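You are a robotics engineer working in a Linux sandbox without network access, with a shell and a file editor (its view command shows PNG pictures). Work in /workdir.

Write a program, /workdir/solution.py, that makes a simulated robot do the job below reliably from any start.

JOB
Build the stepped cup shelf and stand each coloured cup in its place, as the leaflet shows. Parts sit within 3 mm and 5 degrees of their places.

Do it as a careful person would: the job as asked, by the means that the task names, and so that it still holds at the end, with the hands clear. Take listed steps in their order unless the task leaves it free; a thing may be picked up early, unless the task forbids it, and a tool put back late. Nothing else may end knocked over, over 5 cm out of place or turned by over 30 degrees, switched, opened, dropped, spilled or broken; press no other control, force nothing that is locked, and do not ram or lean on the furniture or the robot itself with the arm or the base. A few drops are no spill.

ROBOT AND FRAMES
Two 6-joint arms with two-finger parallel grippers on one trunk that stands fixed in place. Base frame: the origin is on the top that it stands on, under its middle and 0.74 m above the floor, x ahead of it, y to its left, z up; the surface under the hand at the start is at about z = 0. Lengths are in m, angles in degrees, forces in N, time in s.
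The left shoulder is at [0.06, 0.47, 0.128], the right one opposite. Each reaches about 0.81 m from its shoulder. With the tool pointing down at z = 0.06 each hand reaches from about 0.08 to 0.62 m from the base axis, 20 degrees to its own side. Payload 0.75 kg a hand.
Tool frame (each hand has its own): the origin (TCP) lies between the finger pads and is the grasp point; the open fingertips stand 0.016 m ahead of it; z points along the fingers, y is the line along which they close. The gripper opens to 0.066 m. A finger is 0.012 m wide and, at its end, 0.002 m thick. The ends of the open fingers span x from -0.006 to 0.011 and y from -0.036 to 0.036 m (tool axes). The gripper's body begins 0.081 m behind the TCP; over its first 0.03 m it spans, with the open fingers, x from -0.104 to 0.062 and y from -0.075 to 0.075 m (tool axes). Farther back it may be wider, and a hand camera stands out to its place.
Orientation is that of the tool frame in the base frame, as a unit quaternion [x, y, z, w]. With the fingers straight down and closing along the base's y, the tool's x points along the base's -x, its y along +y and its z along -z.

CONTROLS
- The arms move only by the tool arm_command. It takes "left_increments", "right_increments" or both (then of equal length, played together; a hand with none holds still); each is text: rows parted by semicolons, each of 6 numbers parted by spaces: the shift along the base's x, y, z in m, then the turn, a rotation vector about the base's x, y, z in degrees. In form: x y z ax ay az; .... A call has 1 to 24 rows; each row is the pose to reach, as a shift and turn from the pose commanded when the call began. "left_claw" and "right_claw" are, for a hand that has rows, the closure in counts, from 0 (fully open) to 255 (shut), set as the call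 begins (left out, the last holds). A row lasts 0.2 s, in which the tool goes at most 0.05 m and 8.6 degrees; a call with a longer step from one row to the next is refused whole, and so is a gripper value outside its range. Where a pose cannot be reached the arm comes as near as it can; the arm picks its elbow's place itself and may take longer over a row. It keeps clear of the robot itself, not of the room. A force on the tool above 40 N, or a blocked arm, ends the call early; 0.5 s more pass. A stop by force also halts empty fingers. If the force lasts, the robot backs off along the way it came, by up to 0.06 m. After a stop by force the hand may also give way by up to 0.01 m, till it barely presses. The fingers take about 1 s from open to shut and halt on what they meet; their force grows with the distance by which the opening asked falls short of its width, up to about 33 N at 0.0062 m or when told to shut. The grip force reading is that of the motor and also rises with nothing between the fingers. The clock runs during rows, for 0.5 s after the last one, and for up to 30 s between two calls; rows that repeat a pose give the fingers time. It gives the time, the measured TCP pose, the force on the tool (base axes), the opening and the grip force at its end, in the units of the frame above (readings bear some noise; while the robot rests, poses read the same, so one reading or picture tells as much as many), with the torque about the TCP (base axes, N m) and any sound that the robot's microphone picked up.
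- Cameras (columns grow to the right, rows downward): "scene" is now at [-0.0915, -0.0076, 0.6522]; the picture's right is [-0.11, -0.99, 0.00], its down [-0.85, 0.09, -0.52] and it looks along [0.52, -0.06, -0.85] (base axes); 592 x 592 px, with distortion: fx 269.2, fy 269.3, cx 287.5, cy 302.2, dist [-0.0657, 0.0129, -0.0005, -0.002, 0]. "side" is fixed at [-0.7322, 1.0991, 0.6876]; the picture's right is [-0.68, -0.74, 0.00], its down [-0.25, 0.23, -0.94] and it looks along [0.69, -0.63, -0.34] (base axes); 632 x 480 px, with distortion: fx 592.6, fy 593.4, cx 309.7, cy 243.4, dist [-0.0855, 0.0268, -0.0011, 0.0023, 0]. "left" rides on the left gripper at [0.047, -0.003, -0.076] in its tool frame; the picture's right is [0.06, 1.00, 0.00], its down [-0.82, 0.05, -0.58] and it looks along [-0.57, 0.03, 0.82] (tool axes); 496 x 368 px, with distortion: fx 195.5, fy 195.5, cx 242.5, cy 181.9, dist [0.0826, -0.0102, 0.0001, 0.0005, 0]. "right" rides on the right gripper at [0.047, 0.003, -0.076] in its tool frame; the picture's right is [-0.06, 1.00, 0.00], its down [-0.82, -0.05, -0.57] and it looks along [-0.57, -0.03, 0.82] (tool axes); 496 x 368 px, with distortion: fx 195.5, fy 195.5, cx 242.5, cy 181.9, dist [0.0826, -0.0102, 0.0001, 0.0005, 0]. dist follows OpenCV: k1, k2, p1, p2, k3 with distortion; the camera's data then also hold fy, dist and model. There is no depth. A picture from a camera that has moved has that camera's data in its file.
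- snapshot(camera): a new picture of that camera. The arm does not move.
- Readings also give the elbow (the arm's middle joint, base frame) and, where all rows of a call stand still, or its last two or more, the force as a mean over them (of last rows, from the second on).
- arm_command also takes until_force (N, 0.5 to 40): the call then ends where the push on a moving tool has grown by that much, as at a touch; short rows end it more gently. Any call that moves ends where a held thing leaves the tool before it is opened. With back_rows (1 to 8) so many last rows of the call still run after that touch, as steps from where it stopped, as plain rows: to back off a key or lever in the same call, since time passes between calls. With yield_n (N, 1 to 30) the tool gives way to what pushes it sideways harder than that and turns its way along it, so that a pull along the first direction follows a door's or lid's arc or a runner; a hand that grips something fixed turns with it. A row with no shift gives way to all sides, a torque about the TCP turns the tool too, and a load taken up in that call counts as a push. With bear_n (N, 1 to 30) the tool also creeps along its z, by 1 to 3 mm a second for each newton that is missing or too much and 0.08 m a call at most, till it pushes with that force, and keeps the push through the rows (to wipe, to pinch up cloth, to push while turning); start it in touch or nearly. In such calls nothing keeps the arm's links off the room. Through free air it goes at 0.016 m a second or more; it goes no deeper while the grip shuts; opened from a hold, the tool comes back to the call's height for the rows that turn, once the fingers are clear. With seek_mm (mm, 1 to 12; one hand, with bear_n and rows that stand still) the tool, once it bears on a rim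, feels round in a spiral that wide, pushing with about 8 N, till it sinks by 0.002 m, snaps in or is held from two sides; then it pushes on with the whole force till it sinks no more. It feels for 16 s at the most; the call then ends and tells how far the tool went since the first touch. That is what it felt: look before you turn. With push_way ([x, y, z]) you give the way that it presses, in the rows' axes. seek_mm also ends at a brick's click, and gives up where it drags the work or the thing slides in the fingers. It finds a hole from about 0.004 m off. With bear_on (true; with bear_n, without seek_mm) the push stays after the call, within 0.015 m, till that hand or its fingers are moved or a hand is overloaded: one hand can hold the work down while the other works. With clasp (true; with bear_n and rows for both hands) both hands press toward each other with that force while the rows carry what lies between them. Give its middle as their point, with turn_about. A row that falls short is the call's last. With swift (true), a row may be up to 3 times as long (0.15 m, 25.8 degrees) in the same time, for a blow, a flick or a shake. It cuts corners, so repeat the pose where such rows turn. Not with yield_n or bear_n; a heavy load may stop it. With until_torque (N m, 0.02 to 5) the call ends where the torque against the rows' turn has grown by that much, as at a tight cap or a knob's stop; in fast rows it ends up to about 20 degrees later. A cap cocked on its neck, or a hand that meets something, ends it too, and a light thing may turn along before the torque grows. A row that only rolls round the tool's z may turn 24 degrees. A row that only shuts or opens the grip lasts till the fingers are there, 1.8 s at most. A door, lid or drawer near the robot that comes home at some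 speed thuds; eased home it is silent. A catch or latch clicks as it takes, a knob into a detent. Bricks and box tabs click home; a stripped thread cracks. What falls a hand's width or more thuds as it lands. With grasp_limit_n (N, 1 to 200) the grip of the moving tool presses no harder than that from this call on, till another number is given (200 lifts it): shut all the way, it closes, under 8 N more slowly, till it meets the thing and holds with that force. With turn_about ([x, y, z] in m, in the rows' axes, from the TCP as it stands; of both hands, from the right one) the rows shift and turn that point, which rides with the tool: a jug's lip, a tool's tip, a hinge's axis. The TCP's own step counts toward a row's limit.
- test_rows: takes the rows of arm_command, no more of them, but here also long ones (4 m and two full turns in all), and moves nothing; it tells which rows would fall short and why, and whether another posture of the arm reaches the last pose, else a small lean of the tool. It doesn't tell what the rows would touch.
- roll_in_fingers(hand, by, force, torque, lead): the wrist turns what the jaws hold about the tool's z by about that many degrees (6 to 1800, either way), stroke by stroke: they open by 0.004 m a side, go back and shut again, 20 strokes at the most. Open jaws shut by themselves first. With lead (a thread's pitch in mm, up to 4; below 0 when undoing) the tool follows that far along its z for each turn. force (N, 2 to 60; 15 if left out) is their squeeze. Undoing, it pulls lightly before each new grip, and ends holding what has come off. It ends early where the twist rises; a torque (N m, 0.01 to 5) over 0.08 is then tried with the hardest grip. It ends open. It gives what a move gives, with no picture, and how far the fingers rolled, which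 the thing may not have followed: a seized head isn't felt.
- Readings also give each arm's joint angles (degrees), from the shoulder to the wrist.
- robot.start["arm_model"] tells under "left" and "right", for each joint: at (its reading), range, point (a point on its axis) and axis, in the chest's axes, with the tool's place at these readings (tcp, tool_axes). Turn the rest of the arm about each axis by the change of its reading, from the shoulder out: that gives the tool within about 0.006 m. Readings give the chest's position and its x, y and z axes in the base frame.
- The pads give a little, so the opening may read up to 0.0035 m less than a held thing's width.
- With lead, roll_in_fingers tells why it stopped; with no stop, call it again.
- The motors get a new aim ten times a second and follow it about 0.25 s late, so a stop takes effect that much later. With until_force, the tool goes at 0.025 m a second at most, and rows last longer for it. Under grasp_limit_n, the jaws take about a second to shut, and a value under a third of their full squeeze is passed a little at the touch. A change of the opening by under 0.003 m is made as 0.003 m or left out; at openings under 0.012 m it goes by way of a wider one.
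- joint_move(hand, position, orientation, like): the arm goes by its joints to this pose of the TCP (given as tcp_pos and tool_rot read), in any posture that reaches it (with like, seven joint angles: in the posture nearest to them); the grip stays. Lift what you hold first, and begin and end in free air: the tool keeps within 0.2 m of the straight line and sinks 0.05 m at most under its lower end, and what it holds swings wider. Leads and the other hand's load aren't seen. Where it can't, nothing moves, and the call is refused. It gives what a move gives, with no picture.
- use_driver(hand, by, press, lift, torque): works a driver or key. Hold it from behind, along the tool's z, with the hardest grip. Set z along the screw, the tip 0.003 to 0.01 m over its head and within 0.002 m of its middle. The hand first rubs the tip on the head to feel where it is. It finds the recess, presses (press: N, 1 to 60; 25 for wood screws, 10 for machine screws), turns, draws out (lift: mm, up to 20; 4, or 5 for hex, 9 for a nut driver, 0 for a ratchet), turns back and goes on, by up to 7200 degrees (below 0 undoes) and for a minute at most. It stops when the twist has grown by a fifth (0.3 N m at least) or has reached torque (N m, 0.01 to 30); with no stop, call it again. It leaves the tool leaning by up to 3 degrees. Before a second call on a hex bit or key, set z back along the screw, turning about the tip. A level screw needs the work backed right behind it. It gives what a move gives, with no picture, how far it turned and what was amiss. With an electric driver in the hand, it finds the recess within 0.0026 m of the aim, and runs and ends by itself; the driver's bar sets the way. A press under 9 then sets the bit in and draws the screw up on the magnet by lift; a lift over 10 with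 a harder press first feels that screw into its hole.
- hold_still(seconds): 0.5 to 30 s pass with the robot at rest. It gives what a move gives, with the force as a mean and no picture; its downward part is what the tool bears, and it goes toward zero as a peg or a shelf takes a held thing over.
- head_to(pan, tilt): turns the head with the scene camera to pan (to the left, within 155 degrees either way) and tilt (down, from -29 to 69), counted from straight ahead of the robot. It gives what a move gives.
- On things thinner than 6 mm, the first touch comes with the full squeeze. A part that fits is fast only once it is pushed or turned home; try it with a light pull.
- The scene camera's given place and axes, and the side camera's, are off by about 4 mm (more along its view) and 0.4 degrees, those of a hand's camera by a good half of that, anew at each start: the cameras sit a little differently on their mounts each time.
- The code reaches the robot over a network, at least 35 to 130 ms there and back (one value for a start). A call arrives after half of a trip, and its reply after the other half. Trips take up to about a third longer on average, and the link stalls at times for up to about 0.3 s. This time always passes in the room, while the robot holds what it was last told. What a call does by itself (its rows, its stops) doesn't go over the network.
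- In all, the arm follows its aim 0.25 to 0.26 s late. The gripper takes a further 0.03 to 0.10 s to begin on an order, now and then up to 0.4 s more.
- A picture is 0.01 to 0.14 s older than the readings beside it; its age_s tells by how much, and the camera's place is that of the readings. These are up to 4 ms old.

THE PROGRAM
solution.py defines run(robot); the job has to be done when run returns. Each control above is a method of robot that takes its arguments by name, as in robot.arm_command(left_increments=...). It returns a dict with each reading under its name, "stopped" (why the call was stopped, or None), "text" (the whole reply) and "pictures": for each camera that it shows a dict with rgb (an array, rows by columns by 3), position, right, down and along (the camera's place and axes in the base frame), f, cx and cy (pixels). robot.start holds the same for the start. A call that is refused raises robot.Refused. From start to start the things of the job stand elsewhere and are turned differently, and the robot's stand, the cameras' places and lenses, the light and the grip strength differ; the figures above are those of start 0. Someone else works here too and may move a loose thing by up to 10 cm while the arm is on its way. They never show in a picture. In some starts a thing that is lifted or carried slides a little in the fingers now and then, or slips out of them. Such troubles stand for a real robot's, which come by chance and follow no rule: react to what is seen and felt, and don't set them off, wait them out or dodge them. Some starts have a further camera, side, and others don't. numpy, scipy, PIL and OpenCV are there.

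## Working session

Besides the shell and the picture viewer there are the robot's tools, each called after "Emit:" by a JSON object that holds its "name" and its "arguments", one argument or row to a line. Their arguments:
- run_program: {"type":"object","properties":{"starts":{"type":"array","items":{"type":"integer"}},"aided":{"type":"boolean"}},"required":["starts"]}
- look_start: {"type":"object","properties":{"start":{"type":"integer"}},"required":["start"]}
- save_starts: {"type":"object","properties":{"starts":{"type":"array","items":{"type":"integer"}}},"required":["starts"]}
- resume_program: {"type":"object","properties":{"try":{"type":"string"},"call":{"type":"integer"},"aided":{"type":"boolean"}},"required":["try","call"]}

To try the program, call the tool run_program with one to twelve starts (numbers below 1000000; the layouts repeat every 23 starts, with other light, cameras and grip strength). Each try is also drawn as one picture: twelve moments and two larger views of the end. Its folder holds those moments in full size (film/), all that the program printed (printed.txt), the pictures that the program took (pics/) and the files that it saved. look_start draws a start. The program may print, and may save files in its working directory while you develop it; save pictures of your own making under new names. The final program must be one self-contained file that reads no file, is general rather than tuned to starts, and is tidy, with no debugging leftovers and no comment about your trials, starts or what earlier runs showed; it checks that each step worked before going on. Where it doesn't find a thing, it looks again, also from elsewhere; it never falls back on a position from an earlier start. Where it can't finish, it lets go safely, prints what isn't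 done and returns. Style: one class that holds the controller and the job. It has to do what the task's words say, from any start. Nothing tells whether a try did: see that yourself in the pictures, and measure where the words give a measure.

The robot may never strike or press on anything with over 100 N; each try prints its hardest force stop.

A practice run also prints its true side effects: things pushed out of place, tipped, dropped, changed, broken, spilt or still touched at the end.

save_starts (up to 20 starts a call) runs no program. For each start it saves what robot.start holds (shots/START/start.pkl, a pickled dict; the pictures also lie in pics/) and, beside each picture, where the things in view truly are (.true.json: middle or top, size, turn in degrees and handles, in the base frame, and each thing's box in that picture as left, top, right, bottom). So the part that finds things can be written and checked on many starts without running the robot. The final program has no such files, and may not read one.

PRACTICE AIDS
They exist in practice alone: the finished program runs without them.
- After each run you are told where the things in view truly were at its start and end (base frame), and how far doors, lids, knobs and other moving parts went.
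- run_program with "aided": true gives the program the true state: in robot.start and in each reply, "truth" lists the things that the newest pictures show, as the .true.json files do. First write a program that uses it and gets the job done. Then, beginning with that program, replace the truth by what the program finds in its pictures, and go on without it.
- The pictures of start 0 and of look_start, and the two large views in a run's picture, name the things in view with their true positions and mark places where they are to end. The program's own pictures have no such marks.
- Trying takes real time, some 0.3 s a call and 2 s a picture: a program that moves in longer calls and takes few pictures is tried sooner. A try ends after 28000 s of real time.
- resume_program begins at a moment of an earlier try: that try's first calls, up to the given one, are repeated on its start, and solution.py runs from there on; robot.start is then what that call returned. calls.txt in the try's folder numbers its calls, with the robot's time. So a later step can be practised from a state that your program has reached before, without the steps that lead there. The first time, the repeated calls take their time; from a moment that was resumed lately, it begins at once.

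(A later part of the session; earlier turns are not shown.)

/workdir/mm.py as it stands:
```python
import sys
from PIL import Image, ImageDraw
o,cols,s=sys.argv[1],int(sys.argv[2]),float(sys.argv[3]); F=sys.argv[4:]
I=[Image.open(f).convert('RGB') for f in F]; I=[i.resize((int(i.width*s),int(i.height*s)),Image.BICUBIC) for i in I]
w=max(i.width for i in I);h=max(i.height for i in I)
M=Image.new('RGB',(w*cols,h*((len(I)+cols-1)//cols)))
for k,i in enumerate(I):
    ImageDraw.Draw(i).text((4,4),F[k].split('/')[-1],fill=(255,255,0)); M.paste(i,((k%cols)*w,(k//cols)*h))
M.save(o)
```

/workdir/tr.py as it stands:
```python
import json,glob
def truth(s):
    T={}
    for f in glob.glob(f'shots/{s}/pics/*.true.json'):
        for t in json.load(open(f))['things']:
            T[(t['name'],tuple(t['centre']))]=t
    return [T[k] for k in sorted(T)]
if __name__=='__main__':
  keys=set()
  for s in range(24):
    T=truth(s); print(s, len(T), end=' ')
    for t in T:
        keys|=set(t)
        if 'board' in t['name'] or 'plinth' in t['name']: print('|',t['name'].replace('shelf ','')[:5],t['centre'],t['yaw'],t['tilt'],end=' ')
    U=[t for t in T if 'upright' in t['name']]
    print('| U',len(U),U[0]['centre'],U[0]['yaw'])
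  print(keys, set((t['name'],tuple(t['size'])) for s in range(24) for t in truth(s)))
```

```bash
cd /workdir && cat src/c_vision.py && cat dev.py && cat t8.py
```

```text
    # ------------------------------------------------------------------ shapes

    @staticmethod
    def shape(material, solids, lines=(), rings=()):
        """A model: convex solids, and points on its edges.

        A line is (start, end, whether it is dark on one side); a ring is (pose, radius, slope of
        the wall), where a ring with a slope counts only where the wall turns out of sight.
        """
        rows = []
        for start, end, dark in lines:
            span = np.subtract(end, start)
            for share in np.linspace(1.5 / norm(span), 1 - 1.5 / norm(span), int(norm(span)) - 2):
                rows.append([*(start + share * span), *(span / norm(span)), 0, 0, 0, dark])
        for frame, radius, slope in rings:
            for out in ring(1, 0, 96):
                wall = np.zeros(3) if slope is None else (out - [0, 0, slope]) / np.hypot(1, slope)
                rows.append([*moved(frame, radius * out), *frame[:3, :3] @ [-out[1], out[0], 0], *wall, 0])
        rows = np.array(rows)
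        return Record(material=material, solids=[solid(corners) for corners in solids], points=rows[:, :3],
                      tangents=rows[:, 3:6], walls=rows[:, 6:9], dark=rows[:, 9],
                      radius=norm(rows[:, :3], axis=1).max(), height=np.ptp(rows[:, 2]))

    def wooden(self, boxes, slots=(), rings=()):
        """A model of boxes (length, width, bottom, top) with slots (x, z of the face)."""
        solids = [grid((-a / 2, a / 2), (-b / 2, b / 2), (low, high)) for a, b, low, high in boxes]
        lines = [(c[i], c[i | bit], 0) for c in solids for i in range(8) for bit in (1, 2, 4) if not i & bit]
        for x, z in slots:
            mouth = grid((x - 4.5, x + 4.5), (-15.5, 15.5), (z,))[[0, 2, 3, 1]][::np.sign(z)]
            lines += [(mouth[i - 1], mouth[i], 1) for i in range(4)]
        return self.shape("wood", solids, lines, rings)

    def make_shapes(self):
        shapes = {kind: self.wooden([(length, 58, -6, 6)], list(product(slots, (-6, 6))))
                  for kind, (length, slots) in BOARDS.items()}
        shapes["plinth"] = self.wooden([(310, 104, -12, -2), (300, 94, -2, 12)], [(x, 12) for x in PLINTH_SLOTS])
        shapes["upright"] = self.wooden([(12, 58, -28, 28), (8, 30, 28, 38), (8, 30, -38, -28)],
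                                        rings=[(pose(x, ry=90), 16.5, None) for x in (-6, 6)])
        radii, heights = np.array(CUP_PROFILE).T
        levels = np.linspace(heights[0], heights[-1], 17)
        wall = np.interp(levels, heights, radii)
        rings = [(pose(z=z), radius, slope) for z, radius, slope in zip(levels, wall, np.gradient(wall, levels))]
        rings += [(pose(z=heights[-1]), radius, None) for radius in (radii[-1], radii[-1] - 3)]
        bowl = np.vstack([ring(radius, z, 24) for radius, z in CUP_PROFILE])
        shapes.update({colour: self.shape(colour, [bowl], rings=rings) for colour in TINTS if colour != "wood"})
        tips = [(np.add(FINGER_TIP, (0, OPENING / 2, 0)) * (1, side, 1))[::side] for side in (1, -1)]
        shapes["fingers"] = self.shape(None, [], [(tip[i + 1], tip[i], 1) for tip in tips for i in range(3)])
        return shapes

    # ------------------------------------------------------------------ pictures

    @staticmethod
    def make_view(picture):
        image = cv2.GaussianBlur(picture["rgb"].astype(np.float32), (0, 0), 0.7)
        eye = pose(*np.multiply(picture["position"], 1000))
        eye[:3, :3] = Rotation.from_matrix(np.c_[picture["right"], picture["down"], picture["along"]]).as_matrix()
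        lens = [[picture["f"], 0, picture["cx"]], [0, picture.get("fy", picture["f"]), picture["cy"]], [0, 0, 1]]
        return Record(image=image, eye=eye, lens=np.array(lens), dist=np.array(picture.get("dist", [0] * 5), float),
                      slopes=[cv2.Sobel(image, -1, dx, 1 - dx, scale=0.125) for dx in (1, 0)],
                      free=np.pad(np.ones(np.subtract(image.shape[:2], 6), np.uint8), 3))

    @staticmethod
    def project(view, points):
        seen = moved(inv(view.eye), points)
        x, y = (seen[:, :2] / np.maximum(seen[:, 2:], 1e-3)).T
        r2 = np.minimum(x * x + y * y, 3)
        k1, k2, p1, p2, k3 = view.dist
        gain = 1 + r2 * (k1 + r2 * (k2 + r2 * k3))
        bent = np.c_[x * gain + 2 * p1 * x * y + p2 * (r2 + 2 * x * x), y * gain + 2 * p2 * x * y + p1 * (r2 + 2 * y * y)]
        return np.clip(bent @ view.lens[:2, :2] + view.lens[:2, 2], -1e4, 1e4)

    @staticmethod
    def rays(view, pixels):
        flat = cv2.undistortPoints(pixels.reshape(-1, 1, 2), view.lens, view.dist)[:, 0]
        return np.c_[flat, np.ones(len(flat))] @ view.eye[:3, :3].T

    @staticmethod
    def sample(image, pixels):
        return cv2.remap(image, pixels.astype(np.float32), None, cv2.INTER_LINEAR)

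    def cover(self, view, mask, points):
        """Clears the mask where the convex hull of the points shows."""
        seen = moved(inv(view.eye), points)
        corners = np.asarray(points)[ConvexHull(seen[:, :2] / np.maximum(seen[:, 2:], 1)).vertices]
        border = np.vstack(np.linspace(corners, np.roll(corners, -1, 0), 10, axis=1))
        cv2.fillPoly(mask, [self.project(view, border).round().astype(np.int32)], 0)

    def first_hit(self, origin, rays, parts, places, shrink=0.0):
        """How far each ray goes till it meets a part, and that part's index (-1 for none)."""
        reach, index = np.full(len(rays), np.inf), np.full(len(rays), -1)
        units = rays / norm(rays, axis=1)[:, None]
        for i, (part, place) in enumerate(zip(parts, places)):
            shape, offset = self.shapes[part.kind], place[:3, 3] - origin
            near = np.flatnonzero(offset @ offset - (units @ offset) ** 2 < (shape.radius + 2) ** 2)
            for planes in shape.solids:
                normals = planes[:, :3] @ place[:3, :3].T
                rate = rays[near] @ normals.T + 1e-12
                cross = (normals @ offset - planes[:, 3] - shrink) / rate
                enter = np.where(rate < 0, cross, 0).max(1)
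                hit = (enter < np.where(rate > 0, cross, np.inf).min(1)) & (enter < reach[near])
                reach[near[hit]], index[near[hit]] = enter[hit], i
        return reach, index

    def outline(self, view, parts, places, gap):
        """The points of the parts' edges that ought to show, about `gap` pixels apart."""
        origin, rows = view.eye[:3, 3], []
        for i, (part, place) in enumerate(zip(parts, places)):
            shape = self.shapes[part.kind]
            points = moved(place, shape.points)
            pixels, sight = self.project(view, points), points - origin
            facing = np.abs((shape.walls @ place[:3, :3].T * sight).sum(1)) / norm(sight, axis=1)
            k = np.flatnonzero((self.sample(view.free, pixels[None])[0] > 0) & (facing < 0.07)
                               & (sight @ view.eye[:3, 2] > 20))
            along = self.project(view, points[k] + shape.tangents[k] @ place[:3, :3].T) - pixels[k]
            step = norm(along, axis=1) + 1e-9
            keep = np.diff(np.r_[0, np.cumsum(step)] // gap) > 0
            rows.append(np.c_[points[k], pixels[k], along[:, ::-1] * (1, -1) / step[:, None],
                              np.full(len(k), i), shape.dark[k]][keep])
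        rows = np.vstack(rows)
        rows = rows[self.first_hit(origin, rows[:, :3] - origin, parts, places, 0.3)[0] > 1]
        if len(rows) < 8:
            return None
        edge = Record(points=rows[:, :3], pixels=rows[:, 3:5], normals=rows[:, 5:7], part=rows[:, 7].astype(int),
                      dark=rows[:, 8] > 0, weight=np.ones(len(rows)))
        materials = np.array([str(self.shapes[part.kind].material) for part in parts] + [""])
        sides = [materials[self.first_hit(origin, self.rays(view, edge.pixels + side * edge.normals), parts, places)[1]]
                 == materials[edge.part] for side in (0.7, -0.7)]
        tints = np.array([TINTS[name][0] if name in TINTS else (0, 0, 0) for name in materials])
        edge.tint = tints[edge.part] * (sides[0].astype(int) - sides[1])[:, None]
        # Edges that lie side by side blur into one and count for less.
        i, j = cKDTree(edge.pixels).query_pairs(3.6, output_type="ndarray").T
        apart = np.abs(((edge.pixels[i] - edge.pixels[j]) * edge.normals[i]).sum(1))
        crowded = (np.abs((edge.normals[i] * edge.normals[j]).sum(1)) > 0.9) & (apart > 0.5) & (apart < 2.8)
        edge.weight[i[crowded]] = edge.weight[j[crowded]] = 0.3
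        return edge

    def edge_candidates(self, view, edge, reach):
        """For each outline point the five likeliest edges along its normal: offsets and strengths."""
        offsets = np.arange(-reach - 2.0, reach + 3)
        normal = edge.normals[:, None]
        pixels = edge.pixels[:, None] + offsets[:, None] * normal
        colour, dx, dy = (sum(self.sample(layer, pixels + k * normal[..., ::-1] * (1, -1)) for k in (-1.2, 0, 1.2)) / 3
                          for layer in (view.image, *view.slopes))
        across = norm(dx * normal[..., :1] + dy * normal[..., 1:], axis=2)
        along = norm(dx * normal[..., 1:] - dy * normal[..., :1], axis=2)[:, 2:-2]
        before, peak, after = across[:, 1:-3], across[:, 2:-2], across[:, 3:-1]
        strength = np.maximum(peak - along - 0.8, 0) / (colour[:, 2:-2].mean(2) + 25)
        strength /= strength + 0.05
        tint = (colour * edge.tint[:, None]).sum(2) / (colour.sum(2) + 30)
        light = np.log(colour[..., 0] + 10)
        by_tint = np.clip(0.3 + (tint[:, 4:] - tint[:, :-4]) / 0.08, 0.1, 1)
        by_shade = np.clip(0.4 - (light[:, 4:] - light[:, :-4]) / 0.2, 0.15, 1)
        strength *= np.where(edge.tint.any(1)[:, None], by_tint, np.where(edge.dark[:, None], by_shade, 0.8))
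        strength *= (peak >= before) & (peak > after) & (self.sample(view.free, pixels[:, 2:-2]) > 0)
        found = offsets[2:-2] + 0.5 * (before - after) / np.minimum(before - 2 * peak + after, -1e-6)
        best = np.argsort(-strength, axis=1)[:, :5]
        return np.take_along_axis(found, best, 1), np.take_along_axis(strength, best, 1) * edge.weight[:, None]

    def fit(self, view, parts, blocks, reaches=(12, 4, 3)):
        """Moves the parts' models onto the picture's edges.

        A block (parts, frame, spread) lets its parts move together about that frame; the spread is
        six standard deviations or a covariance. Inner blocks come first.
        """
        roots = [np.diag(s)[:, np.flatnonzero(s)] if np.ndim(s) == 1 else np.linalg.cholesky(s) for _, _, s in blocks]
        ends = np.cumsum([root.shape[1] for root in roots])
        member = np.array([[any(part is other for other in block[0]) for block in blocks] for part in parts])

        def arrange(state):
            shifts = [root @ share for root, share in zip(roots, np.split(state, ends[:-1]))]
            places = [part.pose for part in parts]
            for (_, frame, _), shift, inside in zip(blocks, shifts, member.T):
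                motion = frame @ pose(*shift) @ inv(frame)
                places = [motion @ place if moves else place for place, moves in zip(places, inside)]
            return shifts, places

        state, random = np.zeros(ends[-1]), np.random.default_rng(0)
        for stage, reach in enumerate(reaches):
            edge = self.outline(view, parts, arrange(state)[1], 4 if reach < 8 else 6)
            if edge is None:
                return None
            found, strength = self.edge_candidates(view, edge, reach)
            pull = np.stack([((self.project(view, edge.points + 0.1 * axis) - edge.pixels) * edge.normals).sum(1) * 10
                             for axis in np.eye(3)], 1)
            slope = np.hstack([np.c_[pull @ frame[:3, :3], np.radians(np.cross(edge.points - frame[:3, 3], pull))
                                     @ frame[:3, :3]] @ root * inside[edge.part, None]
                               for (_, frame, _), root, inside in zip(blocks, roots, member.T)])
            tries = np.tile(state, (1 if stage else 20 + 4 * reach, 1))
            tries[1:] += random.normal(size=tries[1:].shape) * random.uniform(0.3, 1.5, (len(tries) - 1, 1))
            for width in np.geomspace(max(reach / 3.5, 1), 0.7, 6 if stage else 10):
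                votes = strength * np.exp(-0.5 * ((found - ((tries - state) @ slope.T)[..., None]) / width) ** 2)
                aim, weight = (votes * found).sum(2) / (votes.sum(2) + 1e-9), votes.max(2) / width ** 2
                certainty = slope.T * weight[:, None] @ slope + np.eye(len(state))
                tries = np.linalg.solve(certainty, ((weight * (aim + slope @ state)) @ slope)[..., None])[..., 0]
            votes = (strength * np.exp(-0.5 * (found - ((tries - state) @ slope.T)[..., None]) ** 2)).max(2)
            best = (votes.sum(1) - 0.5 * (tries ** 2).sum(1)).argmax()
            state = tries[best]
        shifts, places = arrange(state)
        spread = inv(certainty[best])
        count = np.bincount(edge.part, edge.weight, len(parts))
        edge.votes = votes[best]
        return Record(edge=edge, shifts=shifts, places=places, count=count, score=votes[best].sum(),
                      match=np.bincount(edge.part, votes[best], len(parts)) / np.maximum(count, 8),
                      spreads=[root @ spread[end - root.shape[1]:end, end - root.shape[1]:end] @ root.T
                               for root, end in zip(roots, ends)])

import glob,pickle,sys,time,os
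src=''.join(open(f).read() for f in sorted(glob.glob('/workdir/src/[a-y]_*.py')))
open('/workdir/core.py','w').write(src)
from core import *
np.set_printoptions(precision=2,suppress=True,linewidth=200)
from tr import truth
def survey(s):
    run=glob.glob(f'runs/01[12]_start{s}')[0]; st,log=pickle.load(open(run+'/log.pkl','rb'))
    return st,[r for n,k,r,c in log if n=='snapshot']
def read(r,h):
    T=pose(*np.array(r[h+'_tcp_pos'])*1000); T[:3,:3]=Rotation.from_quat(r[h+'_tool_rot']).as_matrix(); return T
def draw(v,f,s=2,gamma=0.7):
    im=cv2.resize((255*(v.image/255.)**gamma).astype(np.uint8),None,fx=s,fy=s,interpolation=cv2.INTER_CUBIC)
    for e in ([] if f is None else [x.edge for x in f] if isinstance(f,list) else [f.edge]):
      for p,g in zip(e.pixels,e.votes/e.weight):
        cv2.circle(im,tuple(((p+0.5)*s*4-2).round().astype(int)),4,(0,255,0) if g>0.25 else (0,120,255),-1,cv2.LINE_AA,2)
    return im[:,:,::-1].copy()
def sheet(I,cols,f):
    I=I+[0*I[0]]*(-len(I)%cols); cv2.imwrite(f,np.vstack([np.hstack(I[i:i+cols]) for i in range(0,len(I),cols)]))
from dev import *
import core
B=ShelfBuilder.__new__(ShelfBuilder); B.shapes=B.make_shapes()
V=[]
for s in range(23):
    st,P=survey(s)
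    for k,h in ((1,'left'),(2,'left'),(3,'right')):
        m=inv(read(st,h))@B.make_view(st['pictures'][h]).eye; v=B.make_view(P[k]['pictures'][h]); v.eye=m; V.append((s,h,v))
print(V[0][2].eye, V[2][2].eye,V[30][2].eye)
from scipy.optimize import least_squares
tip=np.array(core.FINGER_TIP,float)
for it in range(5):
    core.FINGER_TIP=tip; B.shapes=B.make_shapes(); obs=[]; I=[]; S=[]
    for s,h,v in V:
        p=Record(kind='fingers',pose=np.eye(4)); f=B.fit(v,[p],[([p],np.eye(4),np.array([2.5,2.5,2.5,0,0,0]))],(12,4,3))
        e=f.edge; at,st=B.edge_candidates(v,e,4); k=st[:,0]>0.4; obs.append((v,(e.pixels+at[:,:1]*e.normals)[k],f.shifts[0][:3])); S.append(np.r_[f.shifts[0][:3],f.match])
        I.append(draw(v,f,3)[360:660,330:1140])
    S=np.array(S); mean=S[:,:3].mean(0); print(it,'mean',mean,'sd',S[:,:3].std(0),'match',S[:,3].mean(),S[:,3].min(),'repeat',(S[0::3]-S[1::3]).std(0))
    def mk(x): t=tip.copy(); t[0,1]+=x[0]; t[1,0]+=x[1]; t[1,1]+=x[2]; t[2,0]+=x[3]; t[2,1]+=x[4]; t[3,1]+=x[5]; return t
    def res(x):
        R=[]
        for v,uv,d in obs:
            D=[]
            for side in (1,-1):
                c=B.project(v,(mk(x)+[0,33,0])*[1,side,1]+d-mean)
                for a,b in zip(c,c[1:]):
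                    t=np.clip((uv-a)@(b-a)/((b-a)@(b-a)),0,1); D.append(norm(uv-a-t[:,None]*(b-a),axis=1))
            R.append(np.min(D,0))
        return np.r_[np.concatenate(R),x*0.5]
    r=least_squares(res,np.zeros(6),loss='soft_l1',f_scale=0.3); tip=mk(r.x); print(tip.round(2).tolist(),np.median(r.fun))
print(S[:12]); sheet(I[:12:2],2,'v/a.png')
```

```bash
cd /workdir && cat kin.py && cat mot.py && cat base2.py && cat solution.py
```

```text
import numpy as np
from scipy.spatial.transform import Rotation as Rot
SIDE={'left':1,'right':-1}
def pose(p=(0,0,0),x=0,y=0,z=0):
    T=np.eye(4); T[:3,:3]=Rot.from_euler('xyz',[x,y,z],degrees=True).as_matrix(); T[:3,3]=p; return T
def frames(h,q):
    T=pose((0.06,0.47*SIDE[h],0.128)); out=[]
    for link,ax,a in zip([(0,0,0),(0,0,0),(0.05955,0,0.3),(0,0,0.2),(0,0,0.1),(0,0,0.1998)],'zyyzyz',q):
        T=T@pose(link,**{ax:a}); out.append(T)
    return out
def fk(h,q): return frames(h,q)[-1]
def ik(h,T):
    w=T[:3,3]-0.1998*T[:3,2]-(0.06,0.47*SIDE[h],0.128); r=np.hypot(w[0],w[1]); d=np.linalg.norm(w); a=np.hypot(0.05955,0.3); k=np.degrees(np.arctan2(0.05955,0.3))
    bend=np.degrees(np.arccos(np.clip((d*d-a*a-0.09)/(0.6*a),-1,1)))
    q0=np.degrees(np.arctan2(w[1],w[0])); q1=np.degrees(np.arctan2(r,w[2])-np.arctan2(0.3*np.sin(np.radians(bend)),a+0.3*np.cos(np.radians(bend))))-k; q2=bend+k
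    R=pose(y=q1+q2,z=q0)[:3,:3].T@T[:3,:3]
    return np.array([q0,q1,q2,*Rot.from_matrix(R).as_euler('ZYZ',degrees=True)])
def tool(p,yaw=0,pitch=0): return pose(p,y=180-pitch,z=yaw)
def read(r,h):
    T=np.eye(4); T[:3,:3]=Rot.from_quat(r[h+'_tool_rot']).as_matrix(); T[:3,3]=r[h+'_tcp_pos']; return T
import pickle
np.set_printoptions(precision=2, suppress=True, linewidth=160)
inv=np.linalg.inv
FR=np.array([0.22,0.65,0.5,0.2,0.18,0.3])
def sag(h,q):
    F=frames(h,q); t=np.cross(F[5][:3,2],[0,0,-1]); s1,s2=np.sin(np.radians([q[1]+11,q[1]+q[2]]))
    return np.array([0,1.2*s1+0.6*s2,0.5*s2,0.4*t@F[3][:3,2],0.4*t@F[4][:3,1],0])
class M:
    def __init__(s,robot):
        s.r=robot; s.last=robot.start; s.log=[]; s.bias={h:np.zeros(6) for h in SIDE}
        s.cmd={h:fk(h,s.q(h)-sag(h,s.q(h))) for h in SIDE}
    def q(s,h): return ik(h,read(s.last,h))
    def call(s,name,**k):
        r=getattr(s.r,name)(**k)
        if 'left_tcp_pos' in r: s.last=r
        s.log.append((name,k,r,{h:c.copy() for h,c in s.cmd.items()})); return r
    def path(s,h,W,**k):
        while W:
            w,W=W[:24],W[24:]; C=s.cmd[h]
            rows=';'.join(' '.join('%.5f'%v for v in [*(T[:3,3]-C[:3,3]),*Rot.from_matrix(T[:3,:3]@C[:3,:3].T).as_rotvec(degrees=True)]) for T in w)
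            s.cmd[h]=w[-1]
            r=s.call('arm_command',**{h+'_increments':rows},**k)
        return r
    def go(s,h,T,step=0.025,hold=2,relax=1,k=4,f=1,**o):
        C=read(s.last,h); rv=Rot.from_matrix(T[:3,:3]@C[:3,:3].T).as_rotvec(degrees=True); d=T[:3,3]-C[:3,3]
        n=int(max(1,np.ceil(np.linalg.norm(d)/step),np.ceil(np.linalg.norm(rv)/6))); W=[]; p=s.q(h); push=np.zeros(6)
        for i in range(1,n+1):
            A=np.eye(4); A[:3,:3]=Rot.from_rotvec(rv*i/n,degrees=True).as_matrix()@C[:3,:3]; A[:3,3]=C[:3,3]+d*i/n
            q=ik(h,A); push=np.clip(push+k*(q-p),-FR*f,FR*f); p=q; u=q-sag(h,q)+s.bias[h]; W.append(fk(h,u+push))
        s.path(h,W+W[-1:]*hold+[fk(h,u)]*relax,**o)
        return q-s.q(h)
    def snap(s,c): return s.call('snapshot',camera=c)
    def save(s): pickle.dump((s.r.start,s.log),open('log.pkl','wb'))
import pickle
np.set_printoptions(precision=2, suppress=True, linewidth=160)
class B:
    def __init__(s,robot):
        s.r=robot; s.last=robot.start; s.log=[]
        s.cmd={h:read(s.last,h) for h in SIDE}
    def call(s,name,**k):
        r=getattr(s.r,name)(**k)
        if 'left_tcp_pos' in r: s.last=r
        s.log.append((name,k,r,{h:c.copy() for h,c in s.cmd.items()})); return r
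    def path(s,h,W,**k):
        while W:
            w,W=W[:24],W[24:]; C=s.cmd[h]
            rows=';'.join(' '.join('%.5f'%v for v in [*(T[:3,3]-C[:3,3]),*Rot.from_matrix(T[:3,:3]@C[:3,:3].T).as_rotvec(degrees=True)]) for T in w)
            s.cmd[h]=w[-1]
            r=s.call('arm_command',**{h+'_increments':rows},**k)
        return r
    def go(s,h,T,step=0.03,rstep=7,hold=0,**k):
        C=s.cmd[h]; rv=Rot.from_matrix(T[:3,:3]@C[:3,:3].T).as_rotvec(degrees=True); d=T[:3,3]-C[:3,3]
        n=int(max(1,np.ceil(np.linalg.norm(d)/step),np.ceil(np.linalg.norm(rv)/rstep))); W=[]
        for i in range(1,n+1):
            M=np.eye(4); M[:3,:3]=Rot.from_rotvec(rv*i/n,degrees=True).as_matrix()@C[:3,:3]; M[:3,3]=C[:3,3]+d*i/n; W.append(M)
        return s.path(h,W+[T]*hold,**k)
    def q(s,h): return ik(h,read(s.last,h))
    def snap(s,c): return s.call('snapshot',camera=c)
    def save(s): pickle.dump((s.r.start,s.log),open('log.pkl','wb'))
import numpy as np
from scipy.spatial.transform import Rotation as Rot
SIDE={'left':1,'right':-1}
def pose(p=(0,0,0),x=0,y=0,z=0):
    T=np.eye(4); T[:3,:3]=Rot.from_euler('xyz',[x,y,z],degrees=True).as_matrix(); T[:3,3]=p; return T
def frames(h,q):
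    T=pose((0.06,0.47*SIDE[h],0.128)); out=[]
    for link,ax,a in zip([(0,0,0),(0,0,0),(0.05955,0,0.3),(0,0,0.2),(0,0,0.1),(0,0,0.1998)],'zyyzyz',q):
        T=T@pose(link,**{ax:a}); out.append(T)
    return out
def fk(h,q): return frames(h,q)[-1]
def ik(h,T):
    w=T[:3,3]-0.1998*T[:3,2]-(0.06,0.47*SIDE[h],0.128); r=np.hypot(w[0],w[1]); d=np.linalg.norm(w); a=np.hypot(0.05955,0.3); k=np.degrees(np.arctan2(0.05955,0.3))
    bend=np.degrees(np.arccos(np.clip((d*d-a*a-0.09)/(0.6*a),-1,1)))
    q0=np.degrees(np.arctan2(w[1],w[0])); q1=np.degrees(np.arctan2(r,w[2])-np.arctan2(0.3*np.sin(np.radians(bend)),a+0.3*np.cos(np.radians(bend))))-k; q2=bend+k
    R=pose(y=q1+q2,z=q0)[:3,:3].T@T[:3,:3]
    return np.array([q0,q1,q2,*Rot.from_matrix(R).as_euler('ZYZ',degrees=True)])
def tool(p,yaw=0,pitch=0): return pose(p,y=180-pitch,z=yaw)
def read(r,h):
    T=np.eye(4); T[:3,:3]=Rot.from_quat(r[h+'_tool_rot']).as_matrix(); T[:3,3]=r[h+'_tcp_pos']; return T
import pickle
np.set_printoptions(precision=2, suppress=True, linewidth=160)
inv=np.linalg.inv
FR=np.array([0.22,0.65,0.5,0.2,0.18,0.3])
def sag(h,q):
    F=frames(h,q); t=np.cross(F[5][:3,2],[0,0,-1]); s1,s2=np.sin(np.radians([q[1]+11,q[1]+q[2]]))
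    return np.array([0,1.2*s1+0.6*s2,0.5*s2,0.4*t@F[3][:3,2],0.4*t@F[4][:3,1],0])
class M:
    def __init__(s,robot):
        s.r=robot; s.last=robot.start; s.log=[]; s.bias={h:np.zeros(6) for h in SIDE}
        s.cmd={h:fk(h,s.q(h)-sag(h,s.q(h))) for h in SIDE}
    def q(s,h): return ik(h,read(s.last,h))
    def call(s,name,**k):
        r=getattr(s.r,name)(**k)
        if 'left_tcp_pos' in r: s.last=r
        s.log.append((name,k,r,{h:c.copy() for h,c in s.cmd.items()})); return r
    def path(s,h,W,**k):
        while W:
            w,W=W[:24],W[24:]; C=s.cmd[h]
            rows=';'.join(' '.join('%.5f'%v for v in [*(T[:3,3]-C[:3,3]),*Rot.from_matrix(T[:3,:3]@C[:3,:3].T).as_rotvec(degrees=True)]) for T in w)
            s.cmd[h]=w[-1]
            r=s.call('arm_command',**{h+'_increments':rows},**k)
        return r
    def go(s,h,T,step=0.025,hold=2,relax=1,k=4,f=1,**o):
        C=read(s.last,h); rv=Rot.from_matrix(T[:3,:3]@C[:3,:3].T).as_rotvec(degrees=True); d=T[:3,3]-C[:3,3]
        n=int(max(1,np.ceil(np.linalg.norm(d)/step),np.ceil(np.linalg.norm(rv)/6))); W=[]; p=s.q(h); push=np.zeros(6)
        for i in range(1,n+1):
            A=np.eye(4); A[:3,:3]=Rot.from_rotvec(rv*i/n,degrees=True).as_matrix()@C[:3,:3]; A[:3,3]=C[:3,3]+d*i/n
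            q=ik(h,A); push=np.clip(push+k*(q-p),-FR*f,FR*f); p=q; u=q-sag(h,q)+s.bias[h]; W.append(fk(h,u+push))
        s.path(h,W+W[-1:]*hold+[fk(h,u)]*relax,**o)
        return q-s.q(h)
    def snap(s,c): return s.call('snapshot',camera=c)
    def save(s): pickle.dump((s.r.start,s.log),open('log.pkl','wb'))
def run(robot):
    b=M(robot); o=dict(hold=0,relax=0)
    for h in SIDE:
        T=read(b.last,h); T[2,3]=max(T[2,3],0.28); b.go(h,T,**o); b.go(h,tool([0.28,0.48*SIDE[h],0.3]),**o)
    b.call('head_to',pan=-8,tilt=55); b.snap('scene')
    b.go('left',tool([0.36,0.3,0.25],-10),**o); b.snap('left')
    b.go('left',tool([0.25,0.2,0.25],-60),**o); b.snap('left')
    b.go('right',tool([0.27,-0.36,0.25],15),**o); b.snap('right')
    b.save()
```

View /workdir/start0/pics/000_scene.png

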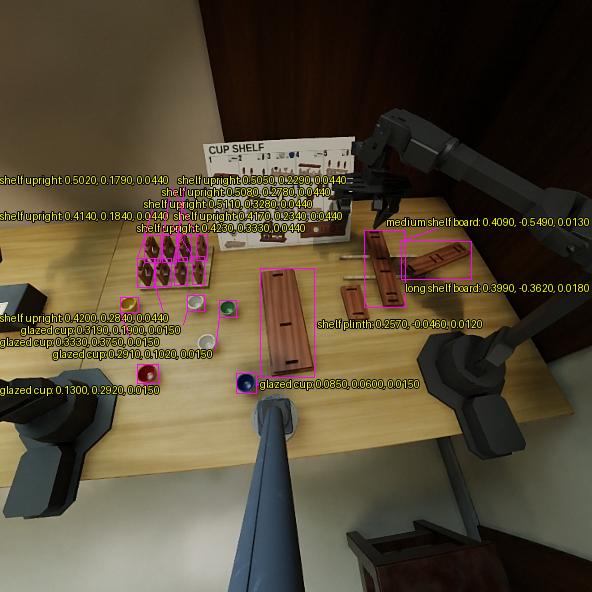

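View /workdir/start0/pics/000_side.png

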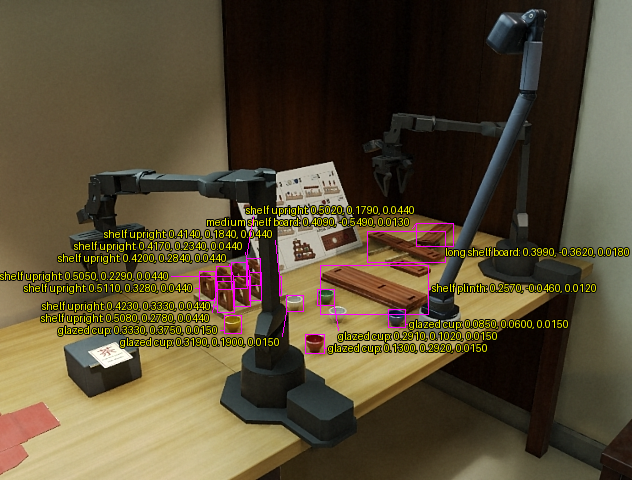

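```bash
cd /workdir && cat tr.py t6.py && python3 -c "
from tr import truth
import pprint
pprint.pprint(truth(0))" && ls shots/0 shots/0/pics && cat shots/0/pics/*scene.true.json | head -c 3000
```

```text
import json,glob
def truth(s):
    T={}
    for f in glob.glob(f'shots/{s}/pics/*.true.json'):
        for t in json.load(open(f))['things']:
            T[(t['name'],tuple(t['centre']))]=t
    return [T[k] for k in sorted(T)]
if __name__=='__main__':
  keys=set()
  for s in range(24):
    T=truth(s); print(s, len(T), end=' ')
    for t in T:
        keys|=set(t)
        if 'board' in t['name'] or 'plinth' in t['name']: print('|',t['name'].replace('shelf ','')[:5],t['centre'],t['yaw'],t['tilt'],end=' ')
    U=[t for t in T if 'upright' in t['name']]
    print('| U',len(U),U[0]['centre'],U[0]['yaw'])
  print(keys, set((t['name'],tuple(t['size'])) for s in range(24) for t in truth(s)))
from fit import *
import pickle,glob
def survey(s):
    run=glob.glob(f'runs/01[12]_start{s}')[0]; st,log=pickle.load(open(run+'/log.pkl','rb'))
    return st,[r for n,k,r,c in log if n=='snapshot']
def top(v,z=0.012,res=0.002):
    X,Y=np.meshgrid(np.arange(0.75,-0.1,-res),np.arange(0.65,-0.8,-res),indexing='ij')
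    uv=project(v,np.c_[X.ravel(),Y.ravel(),np.full(X.size,z)]).reshape(*X.shape,2)
    return cv2.remap(v.rgb,uv[...,0].astype(np.float32),uv[...,1].astype(np.float32),cv2.INTER_CUBIC)
if __name__=='__main__':
  I=[]
  for s in range(23):
    v=make_view(survey(s)[1][0]['pictures']['scene']); im=top(v)[:,:,::-1].copy(); cv2.putText(im,str(s),(5,20),0,0.7,(0,255,255),2); I.append(im)
  sheet(I[:8],2,'v/a.png'); sheet(I[8:16],2,'v/b.png'); sheet(I[16:],2,'v/c.png')
[{'centre': [0.085, 0.06, 0.015],
  'foot_top_z': [0.0, 0.031],
  'name': 'glazed cup',
  'size': [0.044, 0.042, 0.031],
  'tilt': 0,
  'yaw': -143.0},
 {'centre': [0.13, 0.292, 0.015],
  'foot_top_z': [0.0, 0.031],
  'name': 'glazed cup',
  'size': [0.044, 0.042, 0.031],
  'tilt': 0,
  'yaw': -81.0},
 {'centre': [0.291, 0.102, 0.015],
  'foot_top_z': [0.0, 0.031],
  'name': 'glazed cup',
  'size': [0.044, 0.042, 0.031],
  'tilt': 0,
  'yaw': -134.0},
 {'centre': [0.319, 0.19, 0.015],
  'foot_top_z': [0.0, 0.031],
  'name': 'glazed cup',
  'size': [0.044, 0.042, 0.031],
  'tilt': 0,
  'yaw': -2.0},
 {'box': [-27, 6, -14, 39],
  'centre': [0.333, 0.375, 0.015],
  'foot_top_z': [0.0, 0.031],
  'name': 'glazed cup',
  'size': [0.044, 0.042, 0.031],
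  'tilt': 0,
  'yaw': -89.0},
 {'centre': [0.399, -0.362, 0.018],
  'foot_top_z': [0.012, 0.024],
  'name': 'long shelf board',
  'size': [0.29, 0.058, 0.012],
  'tilt': 0,
  'yaw': -4.0},
 {'centre': [0.409, -0.549, 0.013],
  'foot_top_z': [0.0, 0.025],
  'name': 'medium shelf board',
  'size': [0.246, 0.058, 0.012],
  'tilt': 5,
  'yaw': 109.0},
 {'centre': [0.257, -0.046, 0.012],
  'foot_top_z': [0.0, 0.024],
  'name': 'shelf plinth',
  'size': [0.31, 0.104, 0.024],
  'tilt': 0,
  'yaw': 2.0},
 {'centre': [0.414, 0.184, 0.044],
  'foot_top_z': [0.005, 0.083],
  'name': 'shelf upright',
  'size': [0.012, 0.058, 0.078],
  'tilt': 0,
  'yaw': -93.0},
 {'centre': [0.417, 0.234, 0.044],
  'foot_top_z': [0.005, 0.083],
  'name': 'shelf upright',
  'size': [0.012, 0.058, 0.078],
  'tilt': 0,
  'yaw': -93.0},
 {'centre': [0.42, 0.284, 0.044],
  'foot_top_z': [0.005, 0.083],
  'name': 'shelf upright',
  'size': [0.012, 0.058, 0.078],
  'tilt': 0,
  'yaw': -93.0},
 {'box': [-21, 121, -11, 140],
  'centre': [0.423, 0.333, 0.044],
  'foot_top_z': [0.005, 0.083],
  'name': 'shelf upright',
  'size': [0.012, 0.058, 0.078],
  'tilt': 0,
  'yaw': -93.0},
 {'centre': [0.502, 0.179, 0.044],
  'foot_top_z': [0.005, 0.083],
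  'name': 'shelf upright',
  'size': [0.012, 0.058, 0.078],
  'tilt': 0,
  'yaw': -93.0},
 {'centre': [0.505, 0.229, 0.044],
  'foot_top_z': [0.005, 0.083],
  'name': 'shelf upright',
  'size': [0.012, 0.058, 0.078],
  'tilt': 0,
  'yaw': -93.0},
 {'centre': [0.508, 0.278, 0.044],
  'foot_top_z': [0.005, 0.083],
  'name': 'shelf upright',
  'size': [0.012, 0.058, 0.078],
  'tilt': 0,
  'yaw': -93.0},
 {'box': [-20, 158, 7, 168],
  'centre': [0.511, 0.328, 0.044],
  'foot_top_z': [0.005, 0.083],
  'name': 'shelf upright',
  'size': [0.012, 0.058, 0.078],
  'tilt': 0,
  'yaw': -93.0}]
shots/0:
pics
start.pkl

shots/0/pics:
000_left.json
000_left.png
000_left.true.json
000_right.json
000_right.png
000_right.true.json
000_scene.json
000_scene.png
000_scene.true.json
000_side.json
000_side.png
000_side.true.json
{"time_s": 0.0, "things": [{"name": "shelf plinth", "centre": [0.257, -0.046, 0.012], "size": [0.31, 0.104, 0.024], "yaw": 2.0, "tilt": 0, "foot_top_z": [0.0, 0.024], "box": [260, 268, 314, 377]}, {"name": "shelf upright", "centre": [0.423, 0.333, 0.044], "size": [0.012, 0.058, 0.078], "yaw": -93.0, "tilt": 0, "foot_top_z": [0.005, 0.083], "box": [137, 258, 154, 287]}, {"name": "shelf upright", "centre": [0.42, 0.284, 0.044], "size": [0.012, 0.058, 0.078], "yaw": -93.0, "tilt": 0, "foot_top_z": [0.005, 0.083], "box": [155, 258, 171, 286]}, {"name": "shelf upright", "centre": [0.417, 0.234, 0.044], "size": [0.012, 0.058, 0.078], "yaw": -93.0, "tilt": 0, "foot_top_z": [0.005, 0.083], "box": [174, 257, 187, 285]}, {"name": "glazed cup", "centre": [0.085, 0.06, 0.015], "size": [0.044, 0.042, 0.031], "yaw": -143.0, "tilt": 0, "foot_top_z": [0.0, 0.031], "box": [236, 373, 256, 393]}, {"name": "glazed cup", "centre": [0.319, 0.19, 0.015], "size": [0.044, 0.042, 0.031], "yaw":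 -2.0, "tilt": 0, "foot_top_z": [0.0, 0.031], "box": [187, 295, 204, 311]}, {"name": "long shelf board", "centre": [0.399, -0.362, 0.018], "size": [0.29, 0.058, 0.012], "yaw": -4.0, "tilt": 0, "foot_top_z": [0.012, 0.024], "box": [364, 230, 405, 307]}, {"name": "shelf upright", "centre": [0.414, 0.184, 0.044], "size": [0.012, 0.058, 0.078], "yaw": -93.0, "tilt": 0, "foot_top_z": [0.005, 0.083], "box": [192, 256, 204, 284]}, {"name": "shelf upright", "centre": [0.511, 0.328, 0.044], "size": [0.012, 0.058, 0.078], "yaw": -93.0, "tilt": 0, "foot_top_z": [0.005, 0.083], "box": [144, 235, 160, 262]}, {"name": "shelf upright", "centre": [0.508, 0.278, 0.044], "size": [0.012, 0.058, 0.078], "yaw": -93.0, "tilt": 0, "foot_top_z": [0.005, 0.083], "box": [162, 235, 176, 262]}, {"name": "glazed cup", "centre": [0.333, 0.375, 0.015], "size": [0.044, 0.042, 0.031], "yaw": -89.0, "tilt": 0, "foot_top_z": [0.0, 0.031], "box": [120, 297, 138, 312]}, {"name": "glazed cup", "centre": [0.291, 0.102, 0.015], "size": [0.044, 0.042, 0.031], "yaw": -134.0, "tilt": 0, "foot_top_z": [0.0, 0.031], "box": [219, 300, 236, 317]}, {"name": "medium shelf board", "centre": [0.409, -0.549, 0.013], "size": [0.246, 0.058, 0.012], "yaw": 109.0, "tilt": 5, "foot_top_z": [0.0, 0.025], "box": [401, 241, 471, 279]}, {"name": "shelf upright", "centre": [0.505, 0.229, 0.044], "size": [0.012, 0.058, 0.078], "yaw": -93.0, "tilt": 0, "foot_top_z": [0.005, 0.083], "box": [178, 234, 191, 261]}, {"name": "shelf upright", "centre": [0.502, 0.179, 0.044], "size": [0.012, 0.058, 0.078], "yaw": -93.0, "tilt": 0, "foot_top_z": [0.005, 0.083], "box": [196, 234, 207, 260]}, {"name": "glazed cup", "centre": [0.13, 0.292, 0.015], "size": [0.044, 0.042, 0.031], "yaw": -81.0, "tilt": 0, "foot_top_z": [0.0, 0.031], "box": [137, 364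, 158, 383]}]}
```

```bash
cd /workdir && sed -i 's/(tip\[i + 1\], tip\[i\], 1)/(tip[i], tip[i + 1], 1)/' src/c_vision.py && sed -i 's/^FINGER_TIP = .*/FINGER_TIP = ((9, 22, -5), (6, 1, 16), (-5, 0, 16), (-9, 1.7, -5))/' src/a_head.py && python3 t8.py; ls v | head -50; cat leaf2.py
```

```text
[[  0.06  -0.82  -0.57  47.44]
 [  1.     0.05   0.03  -2.78]
 [  0.    -0.58   0.82 -75.66]
 [  0.     0.     0.     1.  ]] [[ -0.06  -0.82  -0.57  47.36]
 [  1.    -0.05  -0.03   2.97]
 [  0.    -0.57   0.82 -76.28]
 [  0.     0.     0.     1.  ]] [[  0.06  -0.82  -0.57  46.6 ]
 [  1.     0.05   0.03  -2.03]
 [  0.    -0.58   0.82 -75.9 ]
 [  0.     0.     0.     1.  ]]
0 mean [ 0.98 -0.21  0.89] sd [1.82 1.42 2.25] match 0.5378043029036725 0.1591585297087612 repeat [0.27 0.25 0.65 0.04]
[[9.0, 22.39, -5.0], [8.28, 0.03, 16.0], [-2.05, -0.07, 16.0], [-9.0, 1.76, -5.0]] 0.4275055624774358
1 mean [ 0.18 -0.25 -0.28] sd [2.1  1.4  2.53] match 0.8167256768868084 0.6813347697769885 repeat [0.03 0.04 0.11 0.06]
[[9.0, 22.51, -5.0], [8.36, 0.0, 16.0], [-2.2, 0.03, 16.0], [-9.0, 1.88, -5.0]] 0.36368820470145
2 mean [ 0.08 -0.25 -0.13] sd [2.11 1.4  2.53] match 0.8164843668712737 0.688282559781561 repeat [0.04 0.04 0.12 0.06]
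[[9.0, 22.51, -5.0], [8.36, 0.01, 16.0], [-2.2, 0.03, 16.0], [-9.0, 1.85, -5.0]] 0.36026346943437626
3 mean [ 0.09 -0.25 -0.15] sd [2.11 1.4  2.53] match 0.8164247189065797 0.687670767088031 repeat [0.04 0.04 0.12 0.06]
[[9.0, 22.51, -5.0], [8.36, 0.0, 16.0], [-2.21, 0.04, 16.0], [-9.0, 1.85, -5.0]] 0.3605957206314194
4 mean [ 0.09 -0.25 -0.14] sd [2.11 1.4  2.53] match 0.816279694846142 0.6877384471523166 repeat [0.04 0.04 0.12 0.06]
[[9.0, 22.51, -5.0], [8.36, 0.01, 16.0], [-2.22, 0.04, 16.0], [-9.0, 1.85, -5.0]] 0.36083603562833894
[[ 2.13 -0.53 -1.26  0.85]
 [ 2.12 -0.58 -1.25  0.85]
 [ 3.51  0.83 -2.35  0.71]
 [-0.11 -2.46  0.34  0.87]
 [-0.06 -2.48  0.29  0.84]
 [-2.37 -2.15  1.28  0.83]
 [ 2.74  0.15 -1.73  0.8 ]
 [ 2.76  0.18 -1.55  0.72]
 [ 0.98  1.65 -3.33  0.83]
 [-0.54  1.   -2.47  0.83]
 [-0.57  1.01 -2.37  0.84]
 [-0.91  4.3   2.1   0.86]]
a.png
a0.png
a19.png
a6.png
b.png
c.png
m0.png
m1.png
m2.png
m3.png
t0.png
t1.png
t18.png
t26.png
t3.txt
from leaf import *
from scipy.optimize import minimize, least_squares
from scipy.ndimage import map_coordinates, gaussian_filter
# top view
src=np.array([(117,101),(1047,20),(59,500),(139,169),(1055,90),(1160,287),(115,387),(276,158),(629,126),(674,332),(271,372)],float)
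dst=np.array([(-155,52),(155,52),(-155,-52),(-145,29),(145,29),(145,-29),(-145,-29),(-103,29),(7,29),(7,-29),(-103,-29)],float)
H,_=cv2.findHomography(src,dst); f=lambda p:cv2.perspectiveTransform(np.array(p,float).reshape(-1,1,2),H).reshape(-1,2)
print('res',(f(src)-dst).round(1).tolist())
def ridge(im,s): g=np.log(im.astype(float).mean(2)+10); return gaussian_filter(g,s)-gaussian_filter(g,3*s)
g=ridge(B,2); Hi=np.linalg.inv(H); a=np.linspace(0,2*np.pi,200)
for c in (-48,65):
  for r in (9.5,21):
    def cost(x):
        p=cv2.perspectiveTransform(np.c_[x[0]+x[2]*np.cos(a),x[1]+x[2]*np.sin(a)].reshape(-1,1,2),Hi).reshape(-1,2); return map_coordinates(g,p.T[::-1],order=1).mean()
    print('top view',minimize(cost,[c,0,r],method='Nelder-Mead',options=dict(initial_simplex=np.array([c,0,r])+np.r_[np.zeros((1,3)),np.eye(3)*.5])).x)
# oblique view
z1,z2,z3=24+68,24+136,24+204
pts=[((-155,-52,0),(29,569)),((155,-52,0),(811,771)),((155,52,0),(902,649)),((150,-47,24),(783,685)),((150,47,24),(862,577)),((-150,-47,24),(54,517)),
((-145,-29,z1),(100,363)),((145,-29,z1),(756,459)),((145,29,z1),(796,400)),((145,-29,z1-12),(758,488)),((-123,-29,z2),(160,244)),((123,-29,z2),(668,286)),((123,29,z2),(707,236)),
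((-103,-29,z3),(209,132)),((7,-29,z3),(407,139)),((7,29,z3),(438,99)),((-103,29,z3),(247,94)),((138,-29,24),(765,654)),((126,-29,24),(722,647)),((-24,-29,24),(322,556)),((-36,-29,24),(294,551))]
X=np.array([p[0] for p in pts],float); U=np.array([p[1] for p in pts],float)
def pr(P,X): h=np.c_[X,np.ones(len(X))]@np.r_[P,1].reshape(3,4).T; return h[:,:2]/h[:,2:]
M=[];b=[]
for x,u in zip(X,U): M+=[[*x,1,0,0,0,0,*(-u[0]*x)],[0,0,0,0,*x,1,*(-u[1]*x)]]; b+=list(u)
P=np.linalg.lstsq(np.array(M),np.array(b),rcond=None)[0]; print('res px',np.abs(pr(P,X)-U).mean(),(pr(P,X)-U).round().tolist())
g=ridge(A,2.5); im=A.copy()
for n,x,z in (('blue',-81,24),('white',51,24),('yellow',-45,z1),('green',65,z1),('top',-48,z3)):
    def ring(p): return pr(P,np.c_[p[0]+p[2]*np.cos(a),p[1]+p[2]*np.sin(a),0*a+z+30.5])
    def cost(p): return map_coordinates(g,ring(p).T[::-1],order=1).mean()
    R=min((minimize(cost,[x+dx,dy,20.5],method='Nelder-Mead',options=dict(initial_simplex=np.array([x+dx,dy,20.5])+np.r_[np.zeros((1,3)),np.eye(3)])) for dx in (-3,0,3) for dy in (-5,0,5)),key=lambda r:r.fun)
    print(n,x,R.x)
```

```bash
cd /workdir && sed -i 's/^FINGER_TIP = .*/FINGER_TIP = ((9, 22.5, -5), (8.4, 0, 16), (-2.2, 0, 16), (-9, 1.85, -5))/' src/a_head.py && python3 mm.py v/b.png 2 2 runs/005_start18/pics/005_right.png runs/005_start18/pics/013_right.png runs/005_start18/pics/021_right.png runs/005_start18/pics/025_right.png; ls runs/005_start18/pics
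```

```text
000_left.json
000_left.png
000_right.json
000_right.png
000_scene.json
000_scene.png
000_side.json
000_side.png
005_right.json
005_right.png
007_right.json
007_right.png
010_right.json
010_right.png
012_right.json
012_right.png
014_right.json
014_right.png
016_right.json
016_right.png
019_right.json
019_right.png
021_right.json
021_right.png
023_right.json
023_right.png
025_right.json
025_right.png
030_right.json
030_right.png
033_right.json
033_right.png
035_right.json
035_right.png
037_right.json
037_right.png
039_right.json
039_right.png
042_right.json
042_right.png
044_right.json
044_right.png
048_right.json
048_right.png
050_right.json
050_right.png
053_right.json
053_right.png
055_right.json
055_right.png
058_right.json
058_right.png
060_right.json
060_right.png
063_right.json
063_right.png
065_scene.json
065_scene.png
069_left.json
069_left.png
071_left.json
071_left.png
073_left.json
073_left.png
075_left.json
075_left.png
078_left.json
078_left.png
080_left.json
080_left.png
085_left.json
085_left.png
088_left.json
088_left.png
090_left.json
090_left.png
094_left.json
094_left.png
096_left.json
096_left.png
099_left.json
099_left.png
101_left.json
101_left.pngTraceback (most recent call last):
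  File "/workdir/mm.py", line 4, in <module>
    I=[Image.open(f).convert('RGB') for f in F]; I=[i.resize((int(i.width*s),int(i.height*s)),Image.BICUBIC) for i in I]
       ~~~~~~~~~~^^^
    fp = builtins.open(filename, "rb")
FileNotFoundError: [Errno 2] No such file or directory: 'runs/005_start18/pics/013_right.png'
```

View /workdir/v/a.png

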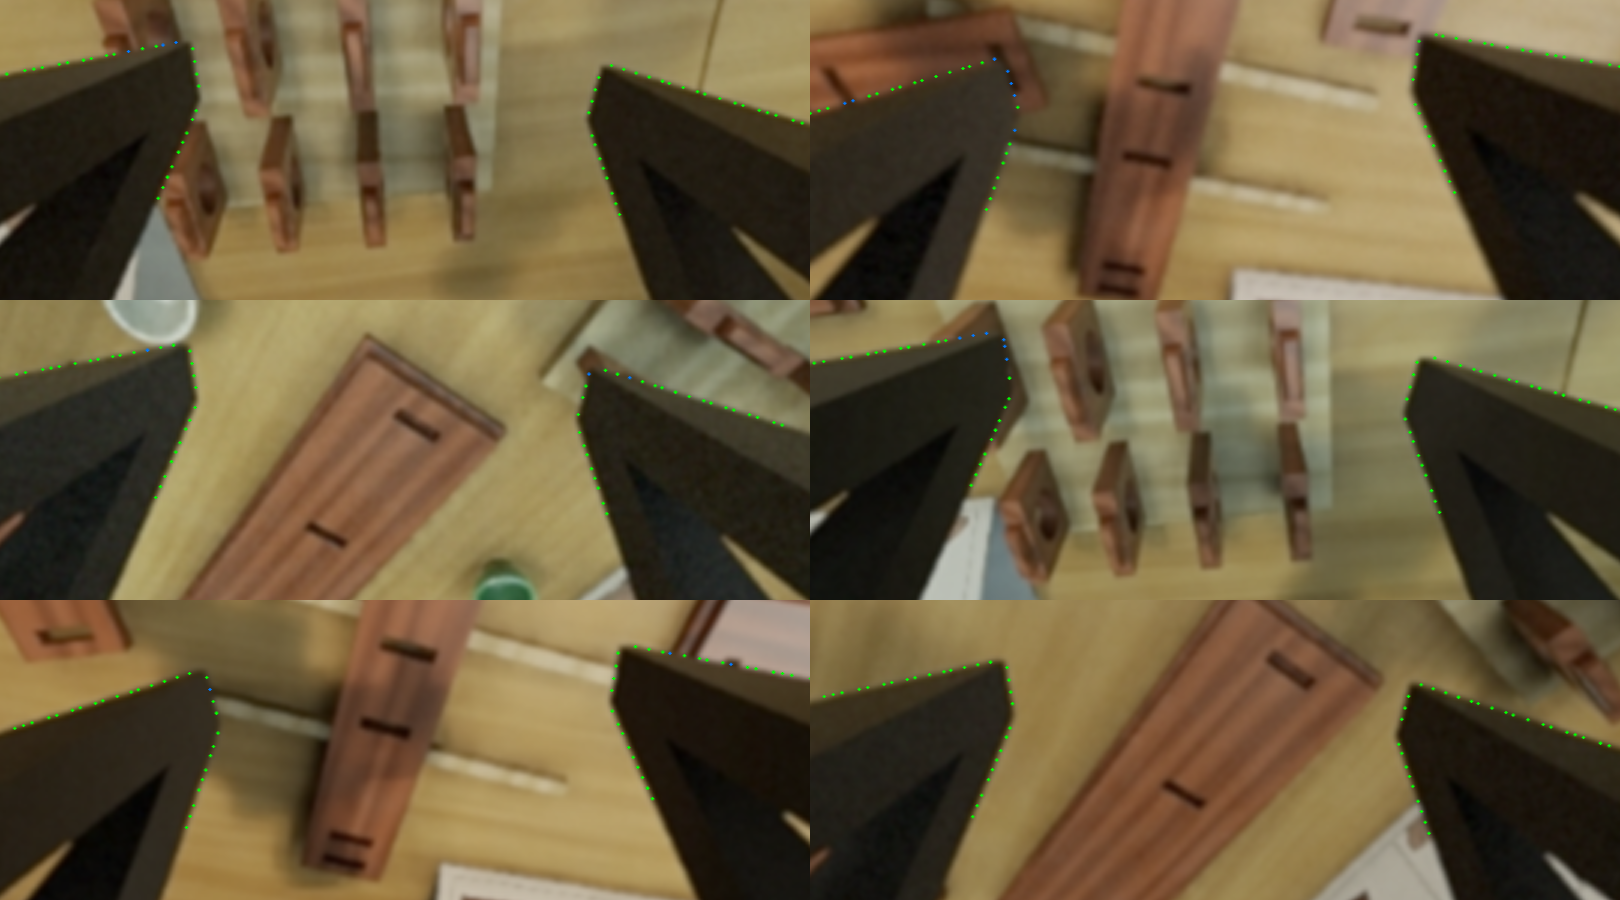

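```bash
cd /workdir && python3 mm.py v/b.png 2 1.7 runs/005_start18/pics/005_right.png runs/005_start18/pics/012_right.png runs/005_start18/pics/019_right.png runs/005_start18/pics/025_right.png
```

```text
(no output)
```

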